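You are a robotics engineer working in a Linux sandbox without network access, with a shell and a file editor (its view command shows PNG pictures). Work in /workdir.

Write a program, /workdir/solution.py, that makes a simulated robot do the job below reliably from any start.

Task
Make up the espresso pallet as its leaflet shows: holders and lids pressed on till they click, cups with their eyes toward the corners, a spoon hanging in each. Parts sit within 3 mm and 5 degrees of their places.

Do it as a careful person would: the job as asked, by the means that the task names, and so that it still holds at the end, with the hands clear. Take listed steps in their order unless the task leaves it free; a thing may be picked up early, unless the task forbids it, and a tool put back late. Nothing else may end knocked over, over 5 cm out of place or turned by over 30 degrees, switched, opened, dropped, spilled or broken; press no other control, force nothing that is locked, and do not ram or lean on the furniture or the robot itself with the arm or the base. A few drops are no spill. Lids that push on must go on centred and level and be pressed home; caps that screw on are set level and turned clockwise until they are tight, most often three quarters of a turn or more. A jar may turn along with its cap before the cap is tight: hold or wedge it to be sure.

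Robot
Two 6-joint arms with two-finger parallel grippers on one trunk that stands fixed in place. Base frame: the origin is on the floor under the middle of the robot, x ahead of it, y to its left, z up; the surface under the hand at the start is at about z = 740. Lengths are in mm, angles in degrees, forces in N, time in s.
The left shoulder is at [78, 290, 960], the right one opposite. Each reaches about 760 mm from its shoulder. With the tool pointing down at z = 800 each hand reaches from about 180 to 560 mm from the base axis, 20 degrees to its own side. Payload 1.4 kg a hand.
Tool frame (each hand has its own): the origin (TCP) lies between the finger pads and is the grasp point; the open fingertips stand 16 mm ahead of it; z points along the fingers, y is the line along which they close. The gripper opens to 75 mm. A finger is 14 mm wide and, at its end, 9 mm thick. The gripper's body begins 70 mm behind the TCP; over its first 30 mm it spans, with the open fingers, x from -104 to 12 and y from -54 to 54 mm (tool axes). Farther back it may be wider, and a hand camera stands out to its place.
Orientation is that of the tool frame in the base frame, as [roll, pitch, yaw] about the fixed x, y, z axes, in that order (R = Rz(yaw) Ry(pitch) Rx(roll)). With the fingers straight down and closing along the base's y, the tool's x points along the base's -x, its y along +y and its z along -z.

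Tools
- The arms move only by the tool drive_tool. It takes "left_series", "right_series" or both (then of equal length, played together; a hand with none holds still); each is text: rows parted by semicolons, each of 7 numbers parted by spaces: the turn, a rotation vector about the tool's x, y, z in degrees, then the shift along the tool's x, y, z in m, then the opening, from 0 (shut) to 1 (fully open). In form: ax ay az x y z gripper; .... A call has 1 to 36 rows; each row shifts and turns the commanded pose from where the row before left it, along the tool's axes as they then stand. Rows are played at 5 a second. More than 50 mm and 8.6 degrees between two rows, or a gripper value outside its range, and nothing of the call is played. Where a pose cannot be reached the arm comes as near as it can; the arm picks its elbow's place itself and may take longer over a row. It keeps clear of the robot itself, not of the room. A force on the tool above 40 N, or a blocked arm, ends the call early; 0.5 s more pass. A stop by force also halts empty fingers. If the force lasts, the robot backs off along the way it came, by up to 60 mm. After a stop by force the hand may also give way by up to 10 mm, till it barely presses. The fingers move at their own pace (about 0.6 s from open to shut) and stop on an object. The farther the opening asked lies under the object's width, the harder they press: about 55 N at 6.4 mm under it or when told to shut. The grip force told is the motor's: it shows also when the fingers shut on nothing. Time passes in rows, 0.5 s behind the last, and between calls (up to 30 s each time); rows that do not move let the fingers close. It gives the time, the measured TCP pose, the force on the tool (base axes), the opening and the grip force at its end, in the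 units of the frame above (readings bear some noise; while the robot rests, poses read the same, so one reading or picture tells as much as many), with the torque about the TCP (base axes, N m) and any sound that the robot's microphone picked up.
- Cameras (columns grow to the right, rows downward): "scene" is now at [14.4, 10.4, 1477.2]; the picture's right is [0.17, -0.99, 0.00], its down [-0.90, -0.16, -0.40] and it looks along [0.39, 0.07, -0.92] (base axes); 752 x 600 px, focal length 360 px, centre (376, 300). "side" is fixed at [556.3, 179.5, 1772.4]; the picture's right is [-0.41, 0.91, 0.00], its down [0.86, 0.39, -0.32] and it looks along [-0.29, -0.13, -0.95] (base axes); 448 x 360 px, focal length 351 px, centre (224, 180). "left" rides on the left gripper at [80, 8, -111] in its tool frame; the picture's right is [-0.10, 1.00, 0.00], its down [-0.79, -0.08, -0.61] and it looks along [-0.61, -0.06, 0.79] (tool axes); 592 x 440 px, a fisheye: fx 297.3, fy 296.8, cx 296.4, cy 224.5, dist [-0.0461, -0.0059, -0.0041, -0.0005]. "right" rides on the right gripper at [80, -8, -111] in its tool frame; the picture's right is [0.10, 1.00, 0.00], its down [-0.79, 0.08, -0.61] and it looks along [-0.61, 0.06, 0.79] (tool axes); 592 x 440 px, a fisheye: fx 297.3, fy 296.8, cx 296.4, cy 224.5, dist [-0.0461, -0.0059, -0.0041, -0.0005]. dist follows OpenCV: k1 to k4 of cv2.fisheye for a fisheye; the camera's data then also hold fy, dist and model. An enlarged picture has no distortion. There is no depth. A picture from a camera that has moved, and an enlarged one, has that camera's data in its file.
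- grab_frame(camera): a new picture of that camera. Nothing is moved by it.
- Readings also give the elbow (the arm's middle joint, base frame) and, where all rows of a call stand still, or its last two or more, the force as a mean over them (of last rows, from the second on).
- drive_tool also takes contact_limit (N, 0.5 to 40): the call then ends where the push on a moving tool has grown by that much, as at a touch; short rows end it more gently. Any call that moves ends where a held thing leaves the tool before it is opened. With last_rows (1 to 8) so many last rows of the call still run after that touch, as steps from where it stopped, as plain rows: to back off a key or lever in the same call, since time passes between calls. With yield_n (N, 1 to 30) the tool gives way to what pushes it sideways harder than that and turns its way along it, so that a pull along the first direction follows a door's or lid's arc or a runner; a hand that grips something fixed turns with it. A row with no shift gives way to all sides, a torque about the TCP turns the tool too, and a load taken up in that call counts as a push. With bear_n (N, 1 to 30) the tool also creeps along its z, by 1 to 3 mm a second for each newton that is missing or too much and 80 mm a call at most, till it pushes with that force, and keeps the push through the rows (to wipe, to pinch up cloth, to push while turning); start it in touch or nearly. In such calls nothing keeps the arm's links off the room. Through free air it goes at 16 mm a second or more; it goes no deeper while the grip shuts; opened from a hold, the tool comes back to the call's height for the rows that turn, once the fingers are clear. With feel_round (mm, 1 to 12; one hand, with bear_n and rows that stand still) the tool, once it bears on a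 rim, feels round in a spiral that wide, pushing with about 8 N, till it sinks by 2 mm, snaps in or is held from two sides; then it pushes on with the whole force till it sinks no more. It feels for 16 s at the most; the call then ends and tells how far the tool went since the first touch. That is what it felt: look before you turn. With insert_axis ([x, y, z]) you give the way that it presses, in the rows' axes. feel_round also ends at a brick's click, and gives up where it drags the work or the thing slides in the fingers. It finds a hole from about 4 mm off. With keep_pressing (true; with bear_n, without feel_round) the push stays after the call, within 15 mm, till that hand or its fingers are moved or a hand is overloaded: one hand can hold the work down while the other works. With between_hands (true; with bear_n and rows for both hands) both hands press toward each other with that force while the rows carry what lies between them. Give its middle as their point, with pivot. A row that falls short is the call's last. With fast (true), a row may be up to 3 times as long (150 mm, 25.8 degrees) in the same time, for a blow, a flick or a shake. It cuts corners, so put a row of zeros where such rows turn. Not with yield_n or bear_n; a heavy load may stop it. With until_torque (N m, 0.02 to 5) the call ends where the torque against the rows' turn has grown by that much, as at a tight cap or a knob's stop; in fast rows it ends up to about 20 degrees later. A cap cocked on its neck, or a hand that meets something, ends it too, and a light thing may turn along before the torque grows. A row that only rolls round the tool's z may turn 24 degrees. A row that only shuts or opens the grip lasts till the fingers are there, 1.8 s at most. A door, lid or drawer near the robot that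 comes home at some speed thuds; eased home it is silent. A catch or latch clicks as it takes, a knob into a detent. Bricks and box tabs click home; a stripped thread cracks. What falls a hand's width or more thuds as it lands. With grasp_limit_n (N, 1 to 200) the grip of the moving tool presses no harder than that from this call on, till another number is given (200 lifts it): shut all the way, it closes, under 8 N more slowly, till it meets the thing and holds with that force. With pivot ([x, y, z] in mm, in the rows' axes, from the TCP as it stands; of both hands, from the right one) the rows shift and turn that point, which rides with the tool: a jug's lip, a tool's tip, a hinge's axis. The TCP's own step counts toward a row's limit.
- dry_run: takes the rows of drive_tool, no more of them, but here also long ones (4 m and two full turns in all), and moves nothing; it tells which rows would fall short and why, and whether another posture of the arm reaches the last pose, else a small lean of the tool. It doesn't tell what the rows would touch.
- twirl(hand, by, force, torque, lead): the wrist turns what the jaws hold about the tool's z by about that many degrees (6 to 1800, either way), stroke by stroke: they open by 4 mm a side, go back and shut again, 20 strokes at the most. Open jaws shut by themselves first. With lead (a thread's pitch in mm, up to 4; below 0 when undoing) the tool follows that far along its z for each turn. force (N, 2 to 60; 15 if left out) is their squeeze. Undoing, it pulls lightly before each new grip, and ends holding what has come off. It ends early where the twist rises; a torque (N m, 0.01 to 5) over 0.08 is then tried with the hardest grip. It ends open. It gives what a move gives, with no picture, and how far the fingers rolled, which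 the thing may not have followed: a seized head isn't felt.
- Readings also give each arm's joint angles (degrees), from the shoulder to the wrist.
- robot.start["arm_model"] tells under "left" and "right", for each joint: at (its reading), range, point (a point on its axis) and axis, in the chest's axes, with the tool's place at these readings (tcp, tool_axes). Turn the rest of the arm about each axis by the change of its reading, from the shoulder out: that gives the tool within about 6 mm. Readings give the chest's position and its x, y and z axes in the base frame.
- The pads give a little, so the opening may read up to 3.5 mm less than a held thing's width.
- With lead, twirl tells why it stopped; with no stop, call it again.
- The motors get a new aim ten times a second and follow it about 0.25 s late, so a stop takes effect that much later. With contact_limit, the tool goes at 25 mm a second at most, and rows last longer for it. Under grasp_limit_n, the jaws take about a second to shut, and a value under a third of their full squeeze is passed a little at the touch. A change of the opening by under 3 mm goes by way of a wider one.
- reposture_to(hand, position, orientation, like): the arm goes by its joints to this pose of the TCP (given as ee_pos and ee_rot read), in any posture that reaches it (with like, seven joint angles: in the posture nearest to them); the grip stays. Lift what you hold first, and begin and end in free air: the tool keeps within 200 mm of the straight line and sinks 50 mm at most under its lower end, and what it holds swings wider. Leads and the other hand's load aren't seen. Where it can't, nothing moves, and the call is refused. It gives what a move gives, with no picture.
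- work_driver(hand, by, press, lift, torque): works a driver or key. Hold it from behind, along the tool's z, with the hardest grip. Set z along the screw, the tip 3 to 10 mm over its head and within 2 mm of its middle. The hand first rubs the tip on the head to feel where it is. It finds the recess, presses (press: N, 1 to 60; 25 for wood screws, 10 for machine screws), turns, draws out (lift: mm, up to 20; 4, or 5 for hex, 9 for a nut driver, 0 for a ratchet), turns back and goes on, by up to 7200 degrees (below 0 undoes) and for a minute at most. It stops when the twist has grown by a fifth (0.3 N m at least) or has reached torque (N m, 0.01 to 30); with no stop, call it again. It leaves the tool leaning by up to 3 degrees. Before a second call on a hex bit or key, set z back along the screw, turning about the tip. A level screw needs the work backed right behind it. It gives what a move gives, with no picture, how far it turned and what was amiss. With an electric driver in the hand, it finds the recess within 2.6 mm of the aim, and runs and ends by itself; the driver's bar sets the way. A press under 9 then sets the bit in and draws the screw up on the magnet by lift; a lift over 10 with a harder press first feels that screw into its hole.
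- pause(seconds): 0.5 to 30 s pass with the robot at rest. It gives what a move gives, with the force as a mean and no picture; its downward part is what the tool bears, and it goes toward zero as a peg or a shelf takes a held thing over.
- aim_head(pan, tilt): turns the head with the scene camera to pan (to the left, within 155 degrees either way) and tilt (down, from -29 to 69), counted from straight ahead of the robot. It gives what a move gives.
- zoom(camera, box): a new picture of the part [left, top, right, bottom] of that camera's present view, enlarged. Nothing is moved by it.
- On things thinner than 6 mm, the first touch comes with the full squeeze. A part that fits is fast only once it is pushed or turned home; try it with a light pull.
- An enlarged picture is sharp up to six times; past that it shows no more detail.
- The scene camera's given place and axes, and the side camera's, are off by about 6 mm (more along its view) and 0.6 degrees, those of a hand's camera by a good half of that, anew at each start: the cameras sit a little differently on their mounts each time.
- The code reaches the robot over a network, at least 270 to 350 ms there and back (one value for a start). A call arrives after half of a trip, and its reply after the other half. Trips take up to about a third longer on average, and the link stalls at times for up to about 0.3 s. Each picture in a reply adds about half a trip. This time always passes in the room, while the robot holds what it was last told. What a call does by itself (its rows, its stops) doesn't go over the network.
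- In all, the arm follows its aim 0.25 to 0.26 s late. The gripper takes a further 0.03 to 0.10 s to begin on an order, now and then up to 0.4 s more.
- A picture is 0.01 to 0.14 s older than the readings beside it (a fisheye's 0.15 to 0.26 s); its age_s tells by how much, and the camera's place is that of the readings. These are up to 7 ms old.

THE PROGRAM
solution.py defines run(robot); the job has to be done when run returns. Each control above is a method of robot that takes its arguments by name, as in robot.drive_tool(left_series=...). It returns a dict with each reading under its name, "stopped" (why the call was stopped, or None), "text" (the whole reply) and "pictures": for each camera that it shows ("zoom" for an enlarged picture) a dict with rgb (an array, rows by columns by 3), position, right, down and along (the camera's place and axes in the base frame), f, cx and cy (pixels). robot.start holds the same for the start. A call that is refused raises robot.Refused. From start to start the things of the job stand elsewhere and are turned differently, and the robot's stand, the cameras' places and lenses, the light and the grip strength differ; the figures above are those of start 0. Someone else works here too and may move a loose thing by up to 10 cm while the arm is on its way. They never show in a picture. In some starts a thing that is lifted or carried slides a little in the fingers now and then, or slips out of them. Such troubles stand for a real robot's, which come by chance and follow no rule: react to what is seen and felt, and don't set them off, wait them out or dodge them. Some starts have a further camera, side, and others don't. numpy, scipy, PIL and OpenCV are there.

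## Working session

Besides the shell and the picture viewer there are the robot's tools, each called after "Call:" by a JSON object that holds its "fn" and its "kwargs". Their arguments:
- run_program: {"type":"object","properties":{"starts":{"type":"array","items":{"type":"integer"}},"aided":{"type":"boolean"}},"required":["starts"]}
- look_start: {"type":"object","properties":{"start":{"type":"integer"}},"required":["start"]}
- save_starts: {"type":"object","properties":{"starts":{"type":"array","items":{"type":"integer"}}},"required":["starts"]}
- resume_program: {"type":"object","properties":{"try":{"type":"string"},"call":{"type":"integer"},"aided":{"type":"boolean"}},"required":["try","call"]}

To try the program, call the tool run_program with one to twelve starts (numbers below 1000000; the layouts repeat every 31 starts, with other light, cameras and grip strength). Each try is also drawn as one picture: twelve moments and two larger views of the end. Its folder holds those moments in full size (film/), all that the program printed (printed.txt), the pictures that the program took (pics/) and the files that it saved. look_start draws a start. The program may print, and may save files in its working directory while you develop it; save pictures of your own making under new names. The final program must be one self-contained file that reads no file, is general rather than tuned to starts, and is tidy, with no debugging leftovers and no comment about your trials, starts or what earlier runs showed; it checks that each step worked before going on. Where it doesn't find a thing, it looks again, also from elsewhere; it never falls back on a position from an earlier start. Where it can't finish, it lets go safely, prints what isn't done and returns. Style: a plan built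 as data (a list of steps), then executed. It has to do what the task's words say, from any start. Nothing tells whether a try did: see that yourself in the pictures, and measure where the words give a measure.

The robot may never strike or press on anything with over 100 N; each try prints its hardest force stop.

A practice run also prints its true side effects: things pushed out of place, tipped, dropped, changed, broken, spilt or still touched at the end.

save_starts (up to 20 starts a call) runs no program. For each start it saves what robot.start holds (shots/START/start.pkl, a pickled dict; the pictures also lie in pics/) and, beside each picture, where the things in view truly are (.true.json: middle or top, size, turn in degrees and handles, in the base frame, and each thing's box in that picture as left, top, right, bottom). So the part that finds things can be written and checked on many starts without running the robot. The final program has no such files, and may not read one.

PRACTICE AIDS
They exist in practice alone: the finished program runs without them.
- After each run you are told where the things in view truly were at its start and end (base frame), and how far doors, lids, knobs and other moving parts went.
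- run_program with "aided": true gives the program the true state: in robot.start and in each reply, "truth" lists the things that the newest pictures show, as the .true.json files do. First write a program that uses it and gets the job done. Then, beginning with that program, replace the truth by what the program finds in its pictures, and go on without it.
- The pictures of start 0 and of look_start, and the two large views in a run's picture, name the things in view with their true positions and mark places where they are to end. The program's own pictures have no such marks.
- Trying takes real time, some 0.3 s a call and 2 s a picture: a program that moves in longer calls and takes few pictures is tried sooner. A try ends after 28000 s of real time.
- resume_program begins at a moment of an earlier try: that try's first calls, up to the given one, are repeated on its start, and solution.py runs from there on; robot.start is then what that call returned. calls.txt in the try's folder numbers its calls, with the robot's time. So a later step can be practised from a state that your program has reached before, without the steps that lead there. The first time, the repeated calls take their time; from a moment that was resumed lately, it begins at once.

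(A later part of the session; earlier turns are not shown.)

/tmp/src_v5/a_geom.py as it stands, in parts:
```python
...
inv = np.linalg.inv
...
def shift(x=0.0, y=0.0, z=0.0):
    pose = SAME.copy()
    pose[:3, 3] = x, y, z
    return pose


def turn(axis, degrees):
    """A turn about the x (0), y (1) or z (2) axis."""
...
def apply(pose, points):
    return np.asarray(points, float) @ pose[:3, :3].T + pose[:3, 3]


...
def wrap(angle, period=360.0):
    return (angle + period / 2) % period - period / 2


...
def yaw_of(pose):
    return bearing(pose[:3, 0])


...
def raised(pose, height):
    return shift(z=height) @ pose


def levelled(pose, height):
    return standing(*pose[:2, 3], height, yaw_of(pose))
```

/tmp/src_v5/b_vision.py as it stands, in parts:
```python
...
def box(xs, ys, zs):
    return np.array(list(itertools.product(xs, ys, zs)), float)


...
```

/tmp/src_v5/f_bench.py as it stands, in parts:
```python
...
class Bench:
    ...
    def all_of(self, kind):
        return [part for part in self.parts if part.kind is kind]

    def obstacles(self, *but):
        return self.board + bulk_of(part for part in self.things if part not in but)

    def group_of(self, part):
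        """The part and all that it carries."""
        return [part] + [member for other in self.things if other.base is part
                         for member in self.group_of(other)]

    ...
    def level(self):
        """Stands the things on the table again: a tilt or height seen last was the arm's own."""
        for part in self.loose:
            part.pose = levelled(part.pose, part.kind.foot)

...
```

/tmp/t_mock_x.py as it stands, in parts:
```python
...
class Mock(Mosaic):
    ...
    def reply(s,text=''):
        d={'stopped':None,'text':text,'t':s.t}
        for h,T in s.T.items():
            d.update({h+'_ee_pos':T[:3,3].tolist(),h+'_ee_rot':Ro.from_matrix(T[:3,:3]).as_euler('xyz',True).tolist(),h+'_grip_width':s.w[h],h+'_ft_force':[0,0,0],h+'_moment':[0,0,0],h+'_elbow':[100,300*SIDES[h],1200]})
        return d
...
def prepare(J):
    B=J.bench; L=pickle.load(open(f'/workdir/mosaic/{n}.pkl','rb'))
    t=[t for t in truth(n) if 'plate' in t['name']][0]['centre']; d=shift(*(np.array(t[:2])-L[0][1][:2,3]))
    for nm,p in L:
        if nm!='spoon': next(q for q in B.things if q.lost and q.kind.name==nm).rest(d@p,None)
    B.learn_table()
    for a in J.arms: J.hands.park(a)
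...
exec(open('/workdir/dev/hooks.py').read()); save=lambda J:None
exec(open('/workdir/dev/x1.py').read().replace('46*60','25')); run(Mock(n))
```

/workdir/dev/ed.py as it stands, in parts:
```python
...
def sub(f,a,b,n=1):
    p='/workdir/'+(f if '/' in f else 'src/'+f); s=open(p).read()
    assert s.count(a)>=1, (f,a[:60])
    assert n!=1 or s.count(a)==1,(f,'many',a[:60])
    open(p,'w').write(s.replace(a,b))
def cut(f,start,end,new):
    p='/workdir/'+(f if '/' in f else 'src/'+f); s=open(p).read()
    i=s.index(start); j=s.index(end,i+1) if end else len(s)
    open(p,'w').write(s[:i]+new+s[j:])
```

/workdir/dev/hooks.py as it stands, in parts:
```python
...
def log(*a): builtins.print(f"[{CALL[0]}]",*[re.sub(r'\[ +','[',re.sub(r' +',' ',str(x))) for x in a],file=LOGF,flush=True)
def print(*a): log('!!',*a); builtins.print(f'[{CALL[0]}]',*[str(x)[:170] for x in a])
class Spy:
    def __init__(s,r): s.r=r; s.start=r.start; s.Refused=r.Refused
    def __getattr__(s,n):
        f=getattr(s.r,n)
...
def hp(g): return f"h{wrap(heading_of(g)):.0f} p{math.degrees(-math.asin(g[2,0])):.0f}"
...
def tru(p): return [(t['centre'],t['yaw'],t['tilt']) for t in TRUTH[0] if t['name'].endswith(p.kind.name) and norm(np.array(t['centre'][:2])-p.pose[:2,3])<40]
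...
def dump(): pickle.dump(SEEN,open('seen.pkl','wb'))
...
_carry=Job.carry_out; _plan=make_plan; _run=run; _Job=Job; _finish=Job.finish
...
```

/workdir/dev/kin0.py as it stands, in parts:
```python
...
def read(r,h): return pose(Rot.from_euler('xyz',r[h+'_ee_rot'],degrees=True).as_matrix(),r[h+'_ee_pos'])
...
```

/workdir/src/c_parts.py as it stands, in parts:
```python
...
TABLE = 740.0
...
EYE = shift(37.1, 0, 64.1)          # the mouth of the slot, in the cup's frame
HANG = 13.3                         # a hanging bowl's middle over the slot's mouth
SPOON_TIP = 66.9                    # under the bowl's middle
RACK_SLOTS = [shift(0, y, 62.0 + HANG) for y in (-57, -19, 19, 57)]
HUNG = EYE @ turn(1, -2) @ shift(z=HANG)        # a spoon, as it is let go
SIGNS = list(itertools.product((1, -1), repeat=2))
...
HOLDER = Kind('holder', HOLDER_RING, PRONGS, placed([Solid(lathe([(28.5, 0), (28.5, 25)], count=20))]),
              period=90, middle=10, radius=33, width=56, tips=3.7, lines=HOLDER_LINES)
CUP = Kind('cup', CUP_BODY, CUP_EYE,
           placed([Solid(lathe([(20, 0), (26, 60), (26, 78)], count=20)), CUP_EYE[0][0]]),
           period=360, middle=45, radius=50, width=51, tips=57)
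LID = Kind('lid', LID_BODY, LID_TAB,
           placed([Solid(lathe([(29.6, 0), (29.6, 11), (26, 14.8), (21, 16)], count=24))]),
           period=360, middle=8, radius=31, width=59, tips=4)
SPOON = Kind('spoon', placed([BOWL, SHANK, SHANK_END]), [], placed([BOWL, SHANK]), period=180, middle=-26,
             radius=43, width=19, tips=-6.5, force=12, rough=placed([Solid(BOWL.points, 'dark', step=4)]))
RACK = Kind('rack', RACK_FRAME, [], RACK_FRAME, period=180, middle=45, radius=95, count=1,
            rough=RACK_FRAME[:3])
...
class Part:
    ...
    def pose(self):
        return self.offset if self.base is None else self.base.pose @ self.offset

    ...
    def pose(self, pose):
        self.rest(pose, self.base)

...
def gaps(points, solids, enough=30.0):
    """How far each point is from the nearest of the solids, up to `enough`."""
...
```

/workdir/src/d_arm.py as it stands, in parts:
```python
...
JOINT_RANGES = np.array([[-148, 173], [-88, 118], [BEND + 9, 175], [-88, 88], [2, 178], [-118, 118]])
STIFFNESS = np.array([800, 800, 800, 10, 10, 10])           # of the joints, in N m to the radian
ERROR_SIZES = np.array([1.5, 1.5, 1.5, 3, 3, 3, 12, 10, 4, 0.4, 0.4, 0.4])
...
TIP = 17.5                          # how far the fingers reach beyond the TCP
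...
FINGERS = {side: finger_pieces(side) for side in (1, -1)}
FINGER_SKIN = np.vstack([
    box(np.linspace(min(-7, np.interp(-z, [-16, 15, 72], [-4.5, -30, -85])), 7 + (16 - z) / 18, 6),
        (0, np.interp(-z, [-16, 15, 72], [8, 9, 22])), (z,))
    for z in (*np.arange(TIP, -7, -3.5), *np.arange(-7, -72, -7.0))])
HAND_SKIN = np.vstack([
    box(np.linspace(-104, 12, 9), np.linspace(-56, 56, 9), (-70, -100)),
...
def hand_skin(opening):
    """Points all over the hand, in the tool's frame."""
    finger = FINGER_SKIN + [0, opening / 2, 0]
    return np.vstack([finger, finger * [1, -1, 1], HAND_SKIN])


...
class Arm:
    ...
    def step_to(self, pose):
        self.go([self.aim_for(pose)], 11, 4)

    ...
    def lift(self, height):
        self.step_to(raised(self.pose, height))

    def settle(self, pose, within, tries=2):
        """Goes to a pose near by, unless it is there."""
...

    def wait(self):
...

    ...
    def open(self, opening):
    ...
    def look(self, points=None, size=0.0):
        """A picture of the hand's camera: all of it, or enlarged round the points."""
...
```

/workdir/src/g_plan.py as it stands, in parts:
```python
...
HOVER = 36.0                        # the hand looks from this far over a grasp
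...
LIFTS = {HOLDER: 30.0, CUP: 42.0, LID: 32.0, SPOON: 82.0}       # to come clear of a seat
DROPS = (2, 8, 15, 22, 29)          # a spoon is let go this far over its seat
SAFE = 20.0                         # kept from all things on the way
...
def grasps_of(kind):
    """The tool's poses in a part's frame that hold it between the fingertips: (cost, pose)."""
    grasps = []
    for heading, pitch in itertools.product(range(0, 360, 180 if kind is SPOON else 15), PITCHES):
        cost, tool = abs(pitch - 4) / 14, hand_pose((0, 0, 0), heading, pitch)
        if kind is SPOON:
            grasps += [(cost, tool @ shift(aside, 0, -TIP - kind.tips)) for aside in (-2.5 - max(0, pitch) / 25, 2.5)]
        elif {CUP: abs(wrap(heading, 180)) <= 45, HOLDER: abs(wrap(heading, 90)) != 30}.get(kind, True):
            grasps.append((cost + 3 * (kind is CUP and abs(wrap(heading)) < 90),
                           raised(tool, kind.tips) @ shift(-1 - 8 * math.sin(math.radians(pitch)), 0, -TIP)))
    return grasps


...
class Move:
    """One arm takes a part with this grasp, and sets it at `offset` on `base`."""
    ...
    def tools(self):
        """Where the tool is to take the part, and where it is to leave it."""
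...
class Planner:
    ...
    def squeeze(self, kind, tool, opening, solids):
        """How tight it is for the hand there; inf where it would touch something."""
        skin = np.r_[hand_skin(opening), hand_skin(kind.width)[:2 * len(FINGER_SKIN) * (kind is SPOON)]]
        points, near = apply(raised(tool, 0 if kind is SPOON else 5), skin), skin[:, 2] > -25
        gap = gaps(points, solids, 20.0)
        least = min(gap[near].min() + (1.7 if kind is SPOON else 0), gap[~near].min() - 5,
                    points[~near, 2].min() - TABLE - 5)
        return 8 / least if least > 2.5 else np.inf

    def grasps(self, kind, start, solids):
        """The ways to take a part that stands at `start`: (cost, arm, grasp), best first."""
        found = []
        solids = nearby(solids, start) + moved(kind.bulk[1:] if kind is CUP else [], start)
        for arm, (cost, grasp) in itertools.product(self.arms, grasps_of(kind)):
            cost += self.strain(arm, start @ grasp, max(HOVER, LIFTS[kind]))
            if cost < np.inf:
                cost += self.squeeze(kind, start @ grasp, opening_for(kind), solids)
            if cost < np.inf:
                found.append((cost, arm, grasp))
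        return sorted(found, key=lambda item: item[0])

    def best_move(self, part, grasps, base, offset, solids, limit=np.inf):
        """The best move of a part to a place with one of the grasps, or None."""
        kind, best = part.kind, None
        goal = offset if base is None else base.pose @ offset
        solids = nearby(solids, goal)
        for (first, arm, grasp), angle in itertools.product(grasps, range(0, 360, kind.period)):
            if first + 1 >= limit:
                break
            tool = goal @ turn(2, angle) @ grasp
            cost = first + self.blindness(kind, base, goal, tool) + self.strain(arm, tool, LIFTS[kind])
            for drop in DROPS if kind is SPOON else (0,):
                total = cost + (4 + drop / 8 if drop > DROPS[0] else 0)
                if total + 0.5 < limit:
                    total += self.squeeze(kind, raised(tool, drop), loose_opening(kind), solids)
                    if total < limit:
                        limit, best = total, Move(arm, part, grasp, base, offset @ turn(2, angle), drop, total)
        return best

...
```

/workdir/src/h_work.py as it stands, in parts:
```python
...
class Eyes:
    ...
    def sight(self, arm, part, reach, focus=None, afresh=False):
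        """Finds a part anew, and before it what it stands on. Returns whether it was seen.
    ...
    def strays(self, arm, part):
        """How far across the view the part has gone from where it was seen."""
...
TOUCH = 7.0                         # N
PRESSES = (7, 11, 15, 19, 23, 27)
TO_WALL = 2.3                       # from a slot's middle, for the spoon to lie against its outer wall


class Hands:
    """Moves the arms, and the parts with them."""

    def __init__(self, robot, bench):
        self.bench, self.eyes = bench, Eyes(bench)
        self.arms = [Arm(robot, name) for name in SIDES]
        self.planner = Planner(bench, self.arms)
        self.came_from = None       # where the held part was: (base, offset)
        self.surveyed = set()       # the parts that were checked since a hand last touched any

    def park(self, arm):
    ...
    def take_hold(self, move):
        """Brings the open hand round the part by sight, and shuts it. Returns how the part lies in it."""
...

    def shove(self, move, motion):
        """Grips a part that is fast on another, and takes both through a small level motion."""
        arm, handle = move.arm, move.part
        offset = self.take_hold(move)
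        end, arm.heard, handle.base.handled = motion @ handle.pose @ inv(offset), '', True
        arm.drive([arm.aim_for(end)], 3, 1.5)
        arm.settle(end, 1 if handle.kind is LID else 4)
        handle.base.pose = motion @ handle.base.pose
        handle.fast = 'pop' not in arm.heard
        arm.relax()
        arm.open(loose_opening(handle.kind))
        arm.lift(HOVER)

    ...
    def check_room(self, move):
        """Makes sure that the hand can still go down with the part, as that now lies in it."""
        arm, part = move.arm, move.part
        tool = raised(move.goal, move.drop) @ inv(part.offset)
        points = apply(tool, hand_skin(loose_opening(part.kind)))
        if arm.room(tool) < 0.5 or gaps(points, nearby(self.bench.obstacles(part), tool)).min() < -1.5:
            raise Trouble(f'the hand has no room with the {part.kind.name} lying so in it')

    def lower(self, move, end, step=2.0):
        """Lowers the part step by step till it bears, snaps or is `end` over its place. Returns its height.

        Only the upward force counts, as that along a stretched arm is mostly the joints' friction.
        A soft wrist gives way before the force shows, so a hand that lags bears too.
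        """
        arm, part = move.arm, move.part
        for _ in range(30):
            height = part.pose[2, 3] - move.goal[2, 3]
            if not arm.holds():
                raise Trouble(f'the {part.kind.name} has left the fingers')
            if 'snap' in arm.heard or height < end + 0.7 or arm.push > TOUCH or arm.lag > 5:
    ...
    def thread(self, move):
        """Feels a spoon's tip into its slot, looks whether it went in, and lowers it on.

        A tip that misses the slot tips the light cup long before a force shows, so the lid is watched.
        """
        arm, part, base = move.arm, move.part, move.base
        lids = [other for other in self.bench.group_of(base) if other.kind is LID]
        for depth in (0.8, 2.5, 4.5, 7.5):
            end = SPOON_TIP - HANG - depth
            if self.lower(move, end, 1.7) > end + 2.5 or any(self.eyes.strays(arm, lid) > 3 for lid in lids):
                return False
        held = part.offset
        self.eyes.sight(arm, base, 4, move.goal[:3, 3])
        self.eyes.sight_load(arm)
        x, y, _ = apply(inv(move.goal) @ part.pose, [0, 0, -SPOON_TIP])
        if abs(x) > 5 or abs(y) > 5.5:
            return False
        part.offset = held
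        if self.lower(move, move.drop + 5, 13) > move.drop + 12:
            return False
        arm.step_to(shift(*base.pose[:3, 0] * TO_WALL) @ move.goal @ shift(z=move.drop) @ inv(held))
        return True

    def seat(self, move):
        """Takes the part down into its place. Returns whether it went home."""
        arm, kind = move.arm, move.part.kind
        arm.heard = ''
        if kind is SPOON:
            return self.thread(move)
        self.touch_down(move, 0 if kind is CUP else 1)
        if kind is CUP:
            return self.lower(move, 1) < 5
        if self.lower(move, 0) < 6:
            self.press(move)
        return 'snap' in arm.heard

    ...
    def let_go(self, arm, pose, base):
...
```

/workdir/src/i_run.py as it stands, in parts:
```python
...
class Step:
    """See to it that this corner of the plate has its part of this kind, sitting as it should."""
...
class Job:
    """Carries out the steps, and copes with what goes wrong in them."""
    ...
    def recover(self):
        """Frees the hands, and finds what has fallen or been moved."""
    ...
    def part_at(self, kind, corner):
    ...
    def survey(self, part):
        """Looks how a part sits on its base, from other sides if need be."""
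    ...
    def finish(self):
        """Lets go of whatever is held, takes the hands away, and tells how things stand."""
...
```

```bash
cd /workdir; cp -r src /tmp/src_v6; python3 - <<'E'
exec(open('/tmp/ed.py').read())
sub('d_arm.py','np.array([800, 800, 800, 10, 10, 10])           #','np.array([320, 320, 320, 10, 10, 10])           #')
cut('d_arm.py','FINGER_SKIN = np.vstack([','HAND_SKIN =','''FINGER_SKIN = np.vstack([
    box(np.linspace(-7 if z > 4 else 1.05 * z - 31, 7 + (16 - z) / 18, 3 if z > 4 else 8),
        (0, np.interp(-z, [-16, 15, 72], [8, 9, 22])), (z,))
    for z in (*np.arange(TIP, 0, -3.0), *np.arange(-5, -72, -9.0))])
''')
sub('c_parts.py','tips=-6.5','tips=-9')
sub('c_parts.py','turn(1, -2) @ shift(z=HANG)        #','turn(1, -2) @ shift(z=HANG)        #')
sub('g_plan.py',"grasps += [(cost, tool @ shift(aside, 0, -TIP - kind.tips)) for aside in (-2.5 - max(0, pitch) / 25, 2.5)]",
"grasps += [(cost + aside ** 2 / 2, tool @ shift(aside, 0, -TIP - kind.tips)) for aside in (0, -2, 2)]")
cut('g_plan.py',"        skin = np.r_[hand_skin(opening), hand_skin(kind.width)","    def grasps(self",'''        skin = hand_skin(opening)
        if kind is SPOON:
            skin = np.r_[skin, hand_skin(kind.width)[:2 * len(FINGER_SKIN)]]
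        else:
            skin[:, 2] = np.minimum(skin[:, 2], TIP - 5)
        points, near = apply(tool, skin), skin[:, 2] > -25
        gap = np.minimum(gaps(points, solids, 20.0), points[:, 2] - TABLE)
        least = min(gap[near].min() + (1.7 if kind is SPOON else 0), gap[~near].min() - 5)
        return 8 / least if least > 2.5 else np.inf

''')
sub('g_plan.py','DROPS = (2, 8, 15, 22, 29)          #','DROPS = (8, 15, 22, 29)             #')
sub('g_plan.py','total = cost + (4 + drop / 8 if drop > DROPS[0] else 0)','total = cost + max(0, drop - DROPS[0]) / 7')
sub('h_work.py','PRESSES = (7, 11, 15, 19, 23, 27)','PRESSES = (6, 9, 12, 15, 18, 22, 26)')
cut('h_work.py','TO_WALL =','\n\nclass Hands','')
cut('h_work.py',"        arm, part, base = move.arm, move.part, move.base\n        lids","    def seat(",'''        arm, part = move.arm, move.part
        lids = [other for other in self.bench.group_of(move.base) if other.kind is LID]

        def sinks(depth):
            end = SPOON_TIP - HANG - depth
            return self.lower(move, end, 1.7) < end + 2.5 and all(self.eyes.strays(arm, lid) < 3 for lid in lids)

        if not all(sinks(depth) for depth in (0.8, 2.5, 4.5, 7.5)):
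            return False
        for aside in (1, -1, 0):
            if all(sinks(depth) for depth in (10, 12.5, 15, 18)):
                arm.step_to(raised(move.goal, move.drop) @ inv(part.offset))
                break
            arm.step_to(move.goal @ shift(0, aside, SPOON_TIP - HANG - 7) @ inv(part.offset))
        return True

''')
sub('h_work.py','    def shove(self, move, motion):','''    def straighten(self, move):
        """Lifts a hanging spoon a little, still in its slot, and lets it go again upright."""
        arm, part = move.arm, move.part
        part.offset, part.base, arm.load = self.take_hold(move), arm, part
        tool = raised(move.goal, move.drop) @ inv(part.offset)
        arm.step_to(tool)
        arm.settle(tool, 0.8)
        self.let_go(arm, move.goal, move.base)

    def shove(self, move, motion):''')
E
cat > dev/x2.py <<'E'
# ---- experiment: pad map in the rack, short cycles with drops on a cup
T0=time.time()
def slot():
    for k in range(12):
        try: os.mkdir(f'/workdir/dev/slots/{k}'); return k
        except FileExistsError: pass
def lean_of(sp):
    m=inv(sp.base.pose@(EYE if sp.base.kind is CUP else sp.seat))@sp.pose
    if sp.base.kind is RACK: m=inv(levelled(sp.base.pose,0))@sp.pose
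    return np.degrees(np.arcsin(m[:2,2]))
def cycle(J,sp,move,h,goal,note):
    H=J.hands; arm=move.arm; base=sp.base; seat=sp.seat
    try: off=H.take_hold(move)
    except Trouble as t:
        log('CYC',note,'grip failed',t,arm.width); arm.look(sp.middle,50); arm.open(28); arm.lift(HOVER); return False
    ws=[arm.width]; sp.offset,sp.base,arm.load=off,arm,sp; at=apply(off,[0,0,0])
    tool=raised(goal,min(h,8))@inv(off); arm.step_to(tool); ws.append(arm.width)
    if h>8: tool=raised(goal,h)@inv(off); arm.step_to(tool)
    arm.settle(tool,0.8); arm.wait(); ws.append(arm.width)
    arm.look(sp.middle,55); pre=tru(sp),tru(base); y=apply(inv(goal),sp.pose[:3,3])
    arm.heard=''; H.let_go(arm,goal,base); sp.seat=seat
    ok=J.eyes.sight(arm,sp,4,afresh=True)
    log('CYC',note,'h',h,'at',at[[0,2]],'w',ws,'pre',y[:2],[t[1:] for q in pre for t in q],'post',ok,lean_of(sp),[(t[0][2],*t[1:]) for q in (tru(sp),tru(base)) for t in q],arm.heard)
    return ok and min(ws)>10
def experiment(robot):
    k=slot(); J=Job(robot); J.prepare(); log('SLOT',k,time.time()-T0); P=J.planner; B=J.bench; J.index=0
    plan=_plan(B,P); hard=[s.corner for s in plan if s.kind is SPOON][:4]; c=hard[3]
    for kind in (HOLDER,CUP,LID): _carry(J,Step(kind,c))
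    _carry(J,Step(SPOON,c,4)); log('BUILT',time.time()-T0)
    cup=J.part_at(CUP,c); sp=J.part_at(SPOON,c); n=k; t1=time.time()
    while sp and sp.base is cup and time.time()-t1<13*60:
        h=(8,46,15,30,46)[n%5]; lean=(2.5,0)[n//5%2]; n+=1
        try:
            B.level(); seat=EYE@turn(1,-lean)@shift(z=HANG); sp.seat=seat@turn(2,180*(abs(yaw_of(sp.offset))>90)); m=P.best_move(sp,P.grasps(SPOON,sp.pose,B.obstacles(sp)),cup,seat,B.obstacles(sp))
            if m is None: log('CYC no move'); break
            if not cycle(J,sp,m,h,cup.pose@sp.seat,f'cup lean {lean} {hp(inv(cup.pose)@m.tools()[0])}'): J.survey(sp)
        except Trouble as t:
            print('trouble',t); J.recover(); break
    trials=[(x,z,0) for x,z in ((0,8),(-3,8),(3,8),(0,12),(-4.5,8),(4.5,8),(0,13.5),(-6,8),(6,8),(0,15),(-7.5,8),(7.5,8))]
    trials=[trials[0],(0,8,8),(0,8,-15),(0,8,20),(0,8,-26),(-3,11,15),(3,11,-15),(-3,11,-22),(0,8,32)]*2 if k==3 else trials+trials[1:]
    t1=time.time(); bad=set()
    for i,(x,z,tw) in enumerate(trials):
        if time.time()-t1>9*60: break
        B.level(); sps=[s for s in B.all_of(SPOON) if s.base.kind is RACK and s not in bad]
        if not sps: break
        c=[(cost+3*abs(g[1,3]),j,a,g) for j,s in enumerate(sps) for cost,a,g in P.grasps(SPOON,s.base.pose@s.seat,B.obstacles(s))[:1]]
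        if not c: break
        _,j,arm,g=min(c,key=lambda t:t[0]); s=sps[j]; g=g.copy(); g[:3,3]=0
        m=Move(arm,s,turn(2,tw)@g@shift(-x,0,-z),s.base,s.seat,8)
        try:
            if not cycle(J,s,m,(8,25,46)[i%3] if abs(x)<4 and z<13 and not tw else 8,s.base.pose@s.seat,f'rack {(x,z,tw)} {hp(g)}'):
                if not J.eyes.sight(arm,s,4,afresh=True) or abs(wrap(tru(s)[0][1]-yaw_of(s.pose),180))>25: bad.add(s)
        except (Trouble,IndexError) as t:
            print('trouble',t); bad.add(s); J.recover()
    J.finish()
def run(robot):
    try: experiment(Spy(robot))
    except Exception: print(traceback.format_exc()[-160:]); log(traceback.format_exc()[-900:])
    dump()
E
export OMP_NUM_THREADS=1 OPENBLAS_NUM_THREADS=1; rm -rf dev/slots; mkdir -p dev/slots
sed -e "s#^run(Mock(n))#exec(open('/workdir/dev/x2.py').read().replace('13*60','5').replace('9*60','5')); run(Mock(n))#" -e "s#h+'_ft_force':\[0,0,0\],#h+'_ft_force':[0,0,0],h+'_moment':[0,0,0],#" dev/t_mock.py > /tmp/t_mock_x.py
for l in 0 7 8 9; do timeout 200 python3 /tmp/t_mock_x.py $l 1 0 2>&1 | tail -2 | cut -c1-200; grep -E 'CYC|====|Error' /tmp/mock/log.txt | cut -c1-150 | sed -n '1,6p;$p'; done
```

```text
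[351] Not done: the holder at corner 2 is not in place; the holder at corner 3 is not in place; the holder at corner 4 is not in place; the cup at corner 2 is not in place; the
[2] choose ==== move right holder [360.5 -156.2] h-15 p8 -> [274.3 96.4 767. ] H75 base plate drop 0 cost 3.0 t10.599999999999994 cpu4 
[16] choose ==== move left cup [433.8 375.9] h-180 p8 -> [274.3 96.4 772. ] H-135 base plate drop 0 cost 2.5 t30.199999999999925 cpu6 
[31] choose ==== move left lid [332.1 313. ] h-45 p-0 -> [274.3 96.4 839.5] H-45 base cup drop 0 cost 3.1 t64.40000000000038 cpu9 
[45] choose ==== move left spoon [489.2 -73.3] h0 p31 -> [298.8 123.7 849.4] H-180 base cup drop 15 cost 8.9 t87.4000000000007 cpu10 
[84] CYC cup lean 2.5 h0 p-2 h 8 at [0. 8.5] w [18, 18, 18] pre [-0.3 -0. ] [] post True [-2.2 -0. ] [] 
[93] CYC cup lean 2.5 h0 p2 h 46 at [0. 8.5] w [18, 18, 18] pre [-2. -0.] [] post True [-2.5 -1.8] [] 
[348] CYC rack (0, 13.5, 0) h0 p8 h 8 at [0. 13.5] w [18, 18, 18] pre [-0. -0.] [] post True [0. 1.2] [] 
[286] Not done: the holder at corner 1 is not in place; the holder at corner 2 is not in place; the holder at corner 3 is not in place; the cup at corner 1 is not in place; the
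[2] choose ==== move right holder [293.1 -156.2] h75 p-0 -> [265.7 81.3 767. ] H-15 base plate drop 0 cost 2.9 t7.800000000000004 cpu3 
[17] choose ==== move left cup [290.8 358.7] h-180 p-0 -> [265.7 81.3 772. ] H45 base plate drop 0 cost 2.4 t31.39999999999992 cpu5 
[31] choose ==== move left lid [495. 152.3] h60 p8 -> [265.7 81.3 839.5] H60 base cup drop 0 cost 3.2 t58.20000000000029 cpu7 
[45] choose ==== move right spoon [523.2 -138.4] h0 p16 -> [238.9 56.3 849.4] H-180 base cup drop 15 cost 6.3 t81.00000000000061 cpu8 
[85] CYC cup lean 2.5 h0 p6 h 46 at [-0. 8.5] w [18, 18, 18] pre [-2. 0.] [] post True [-2.2 0. ] [] 
[94] CYC cup lean 2.5 h0 p10 h 15 at [-0. 8.5] w [18, 18, 18] pre [-0.7 -0. ] [] post True [-2.5 -1.8] [] 
[283] CYC rack (7.5, 8, 0) h0 p16 h 8 at [7.5 8. ] w [18, 18, 18] pre [-0. -0.] [] post True [0. -1.1] [] 
[369] Not done: the holder at corner 1 is not in place; the holder at corner 2 is not in place; the holder at corner 3 is not in place; the cup at corner 1 is not in place; the
[1] choose ==== move right holder [304.7 -131.8] h-45 p-0 -> [360.5 20.5 767. ] H135 base plate drop 0 cost 2.9 t5.400000000000002 cpu3 
[16] choose ==== move left cup [374.6 312.3] h150 p8 -> [360.5 20.5 772. ] H15 base plate drop 0 cost 2.5 t30.599999999999923 cpu4 
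[30] choose ==== move left lid [567.1 305.5] h105 p8 -> [360.5 20.5 839.5] H105 base cup drop 0 cost 3.7 t56.80000000000027 cpu6 
[44] choose ==== move right spoon [496.9 -190. ] h0 p16 -> [334.2 -5. 849.4] H-180 base cup drop 15 cost 6.2 t77.20000000000056 cpu7 
[83] CYC cup lean 2.5 h-180 p10 h 15 at [0. 8.5] w [18, 18, 18] pre [-0.7 -0. ] [] post True [-2.2 0. ] [] 
[92] CYC cup lean 2.5 h-180 p6 h 30 at [-0. 8.5] w [18, 18, 18] pre [-1.3 -0. ] [] post True [-2.5 -1.8] [] 
[366] CYC rack (3, 8, 0) h0 p8 h 25 at [3. 8.] w [18, 18, 18] pre [-0. -0.] [] post True [-6.1 0. ] [] 
[332] Not done: the holder at corner 1 is not in place; the holder at corner 2 is not in place; the holder at corner 3 is not in place; the cup at corner 1 is not in place; the
[1] choose ==== move left holder [278.4 -45.8] h45 p-0 -> [248.2 64.2 767. ] H-45 base plate drop 0 cost 2.9 t5.200000000000002 cpu3 
[15] choose ==== move left cup [371.2 251.1] h150 p8 -> [248.2 64.2 772. ] H15 base plate drop 0 cost 2.3 t26.799999999999937 cpu5 
[28] choose ==== move left lid [465.9 62.3] h135 p8 -> [248.2 64.2 839.5] H135 base cup drop 0 cost 3.2 t48.40000000000015 cpu6 
[42] choose ==== move right spoon [480.8 -156.8] h0 p8 -> [219.3 41.6 849.4] H-180 base cup drop 15 cost 6.0 t72.20000000000049 cpu7 
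[81] CYC cup lean 2.5 h-180 p10 h 30 at [-0. 8.5] w [18, 18, 18] pre [-1.3 0. ] [] post True [-2.2 -0. ] [] 
[92] CYC cup lean 2.5 h-180 p6 h 46 at [0. 8.5] w [18, 18, 18] pre [-2. -0.] [] post True [-2.5 -1.8] [] 
[329] CYC rack (0, 8, 20) h0 p8 h 8 at [0. 8.] w [18, 18, 18] pre [-0. -0.] [] post True [-0. -0.9] [] 
```

```bash
cd /workdir; ls; ls src dev; wc -l src/*; cat dev/x2.py
```

```text
dev
mosaic
pics
runs
shots
solution.py
src
start0
dev:
an1.py
an2.py
body.py
build.py
cam0.py
cam1.py
cup.pkl
e1.py
e2.py
e3.py
e4.py
e5.py
e6.py
e7.py
e_common.py
ed.py
exp_spoon.py
holder.pkl
hooks.py
kin0.py
lf.py
lib.py
lid.pkl
mont.py
mv0.py
ov.py
pl1.py
sh1.py
sh2.py
sh3.py
shape.py
show.py
show2.py
slots
sm.sh
sv1.py
sv2.py
t_eye.py
t_lean.py
t_lean2.py
t_mock.py
t_plan.py
t_sp.py
x1.py
x2.py

src:
a_geom.py
b_vision.py
c_parts.py
d_arm.py
e_find.py
f_bench.py
g_plan.py
h_work.py
i_run.py
  112 src/a_geom.py
  306 src/b_vision.py
  166 src/c_parts.py
  327 src/d_arm.py
  109 src/e_find.py
  127 src/f_bench.py
  269 src/g_plan.py
  388 src/h_work.py
  251 src/i_run.py
 2055 total
# ---- experiment: pad map in the rack, short cycles with drops on a cup
T0=time.time()
def slot():
    for k in range(12):
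        try: os.mkdir(f'/workdir/dev/slots/{k}'); return k
        except FileExistsError: pass
def lean_of(sp):
    m=inv(sp.base.pose@(EYE if sp.base.kind is CUP else sp.seat))@sp.pose
    if sp.base.kind is RACK: m=inv(levelled(sp.base.pose,0))@sp.pose
    return np.degrees(np.arcsin(m[:2,2]))
def cycle(J,sp,move,h,goal,note):
    H=J.hands; arm=move.arm; base=sp.base; seat=sp.seat
    try: off=H.take_hold(move)
    except Trouble as t:
        log('CYC',note,'grip failed',t,arm.width); arm.look(sp.middle,50); arm.open(28); arm.lift(HOVER); return False
    ws=[arm.width]; sp.offset,sp.base,arm.load=off,arm,sp; at=apply(off,[0,0,0])
    tool=raised(goal,min(h,8))@inv(off); arm.step_to(tool); ws.append(arm.width)
    if h>8: tool=raised(goal,h)@inv(off); arm.step_to(tool)
    arm.settle(tool,0.8); arm.wait(); ws.append(arm.width)
    arm.look(sp.middle,55); pre=tru(sp),tru(base); y=apply(inv(goal),sp.pose[:3,3])
    arm.heard=''; H.let_go(arm,goal,base); sp.seat=seat
    ok=J.eyes.sight(arm,sp,4,afresh=True)
    log('CYC',note,'h',h,'at',at[[0,2]],'w',ws,'pre',y[:2],[t[1:] for q in pre for t in q],'post',ok,lean_of(sp),[(t[0][2],*t[1:]) for q in (tru(sp),tru(base)) for t in q],arm.heard)
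    return ok and min(ws)>10
def experiment(robot):
    k=slot(); J=Job(robot); J.prepare(); log('SLOT',k,time.time()-T0); P=J.planner; B=J.bench; J.index=0
    plan=_plan(B,P); hard=[s.corner for s in plan if s.kind is SPOON][:4]; c=hard[3]
    for kind in (HOLDER,CUP,LID): _carry(J,Step(kind,c))
    _carry(J,Step(SPOON,c,4)); log('BUILT',time.time()-T0)
    cup=J.part_at(CUP,c); sp=J.part_at(SPOON,c); n=k; t1=time.time()
    while sp and sp.base is cup and time.time()-t1<13*60:
        h=(8,46,15,30,46)[n%5]; lean=(2.5,0)[n//5%2]; n+=1
        try:
            B.level(); seat=EYE@turn(1,-lean)@shift(z=HANG); sp.seat=seat@turn(2,180*(abs(yaw_of(sp.offset))>90)); m=P.best_move(sp,P.grasps(SPOON,sp.pose,B.obstacles(sp)),cup,seat,B.obstacles(sp))
            if m is None: log('CYC no move'); break
            if not cycle(J,sp,m,h,cup.pose@sp.seat,f'cup lean {lean} {hp(inv(cup.pose)@m.tools()[0])}'): J.survey(sp)
        except Trouble as t:
            print('trouble',t); J.recover(); break
    trials=[(x,z,0) for x,z in ((0,8),(-3,8),(3,8),(0,12),(-4.5,8),(4.5,8),(0,13.5),(-6,8),(6,8),(0,15),(-7.5,8),(7.5,8))]
    trials=[trials[0],(0,8,8),(0,8,-15),(0,8,20),(0,8,-26),(-3,11,15),(3,11,-15),(-3,11,-22),(0,8,32)]*2 if k==3 else trials+trials[1:]
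    t1=time.time(); bad=set()
    for i,(x,z,tw) in enumerate(trials):
        if time.time()-t1>9*60: break
        B.level(); sps=[s for s in B.all_of(SPOON) if s.base.kind is RACK and s not in bad]
        if not sps: break
        c=[(cost+3*abs(g[1,3]),j,a,g) for j,s in enumerate(sps) for cost,a,g in P.grasps(SPOON,s.base.pose@s.seat,B.obstacles(s))[:1]]
        if not c: break
        _,j,arm,g=min(c,key=lambda t:t[0]); s=sps[j]; g=g.copy(); g[:3,3]=0
        m=Move(arm,s,turn(2,tw)@g@shift(-x,0,-z),s.base,s.seat,8)
        try:
            if not cycle(J,s,m,(8,25,46)[i%3] if abs(x)<4 and z<13 and not tw else 8,s.base.pose@s.seat,f'rack {(x,z,tw)} {hp(g)}'):
                if not J.eyes.sight(arm,s,4,afresh=True) or abs(wrap(tru(s)[0][1]-yaw_of(s.pose),180))>25: bad.add(s)
        except (Trouble,IndexError) as t:
            print('trouble',t); bad.add(s); J.recover()
    J.finish()
def run(robot):
    try: experiment(Spy(robot))
    except Exception: print(traceback.format_exc()[-160:]); log(traceback.format_exc()[-900:])
    dump()
```

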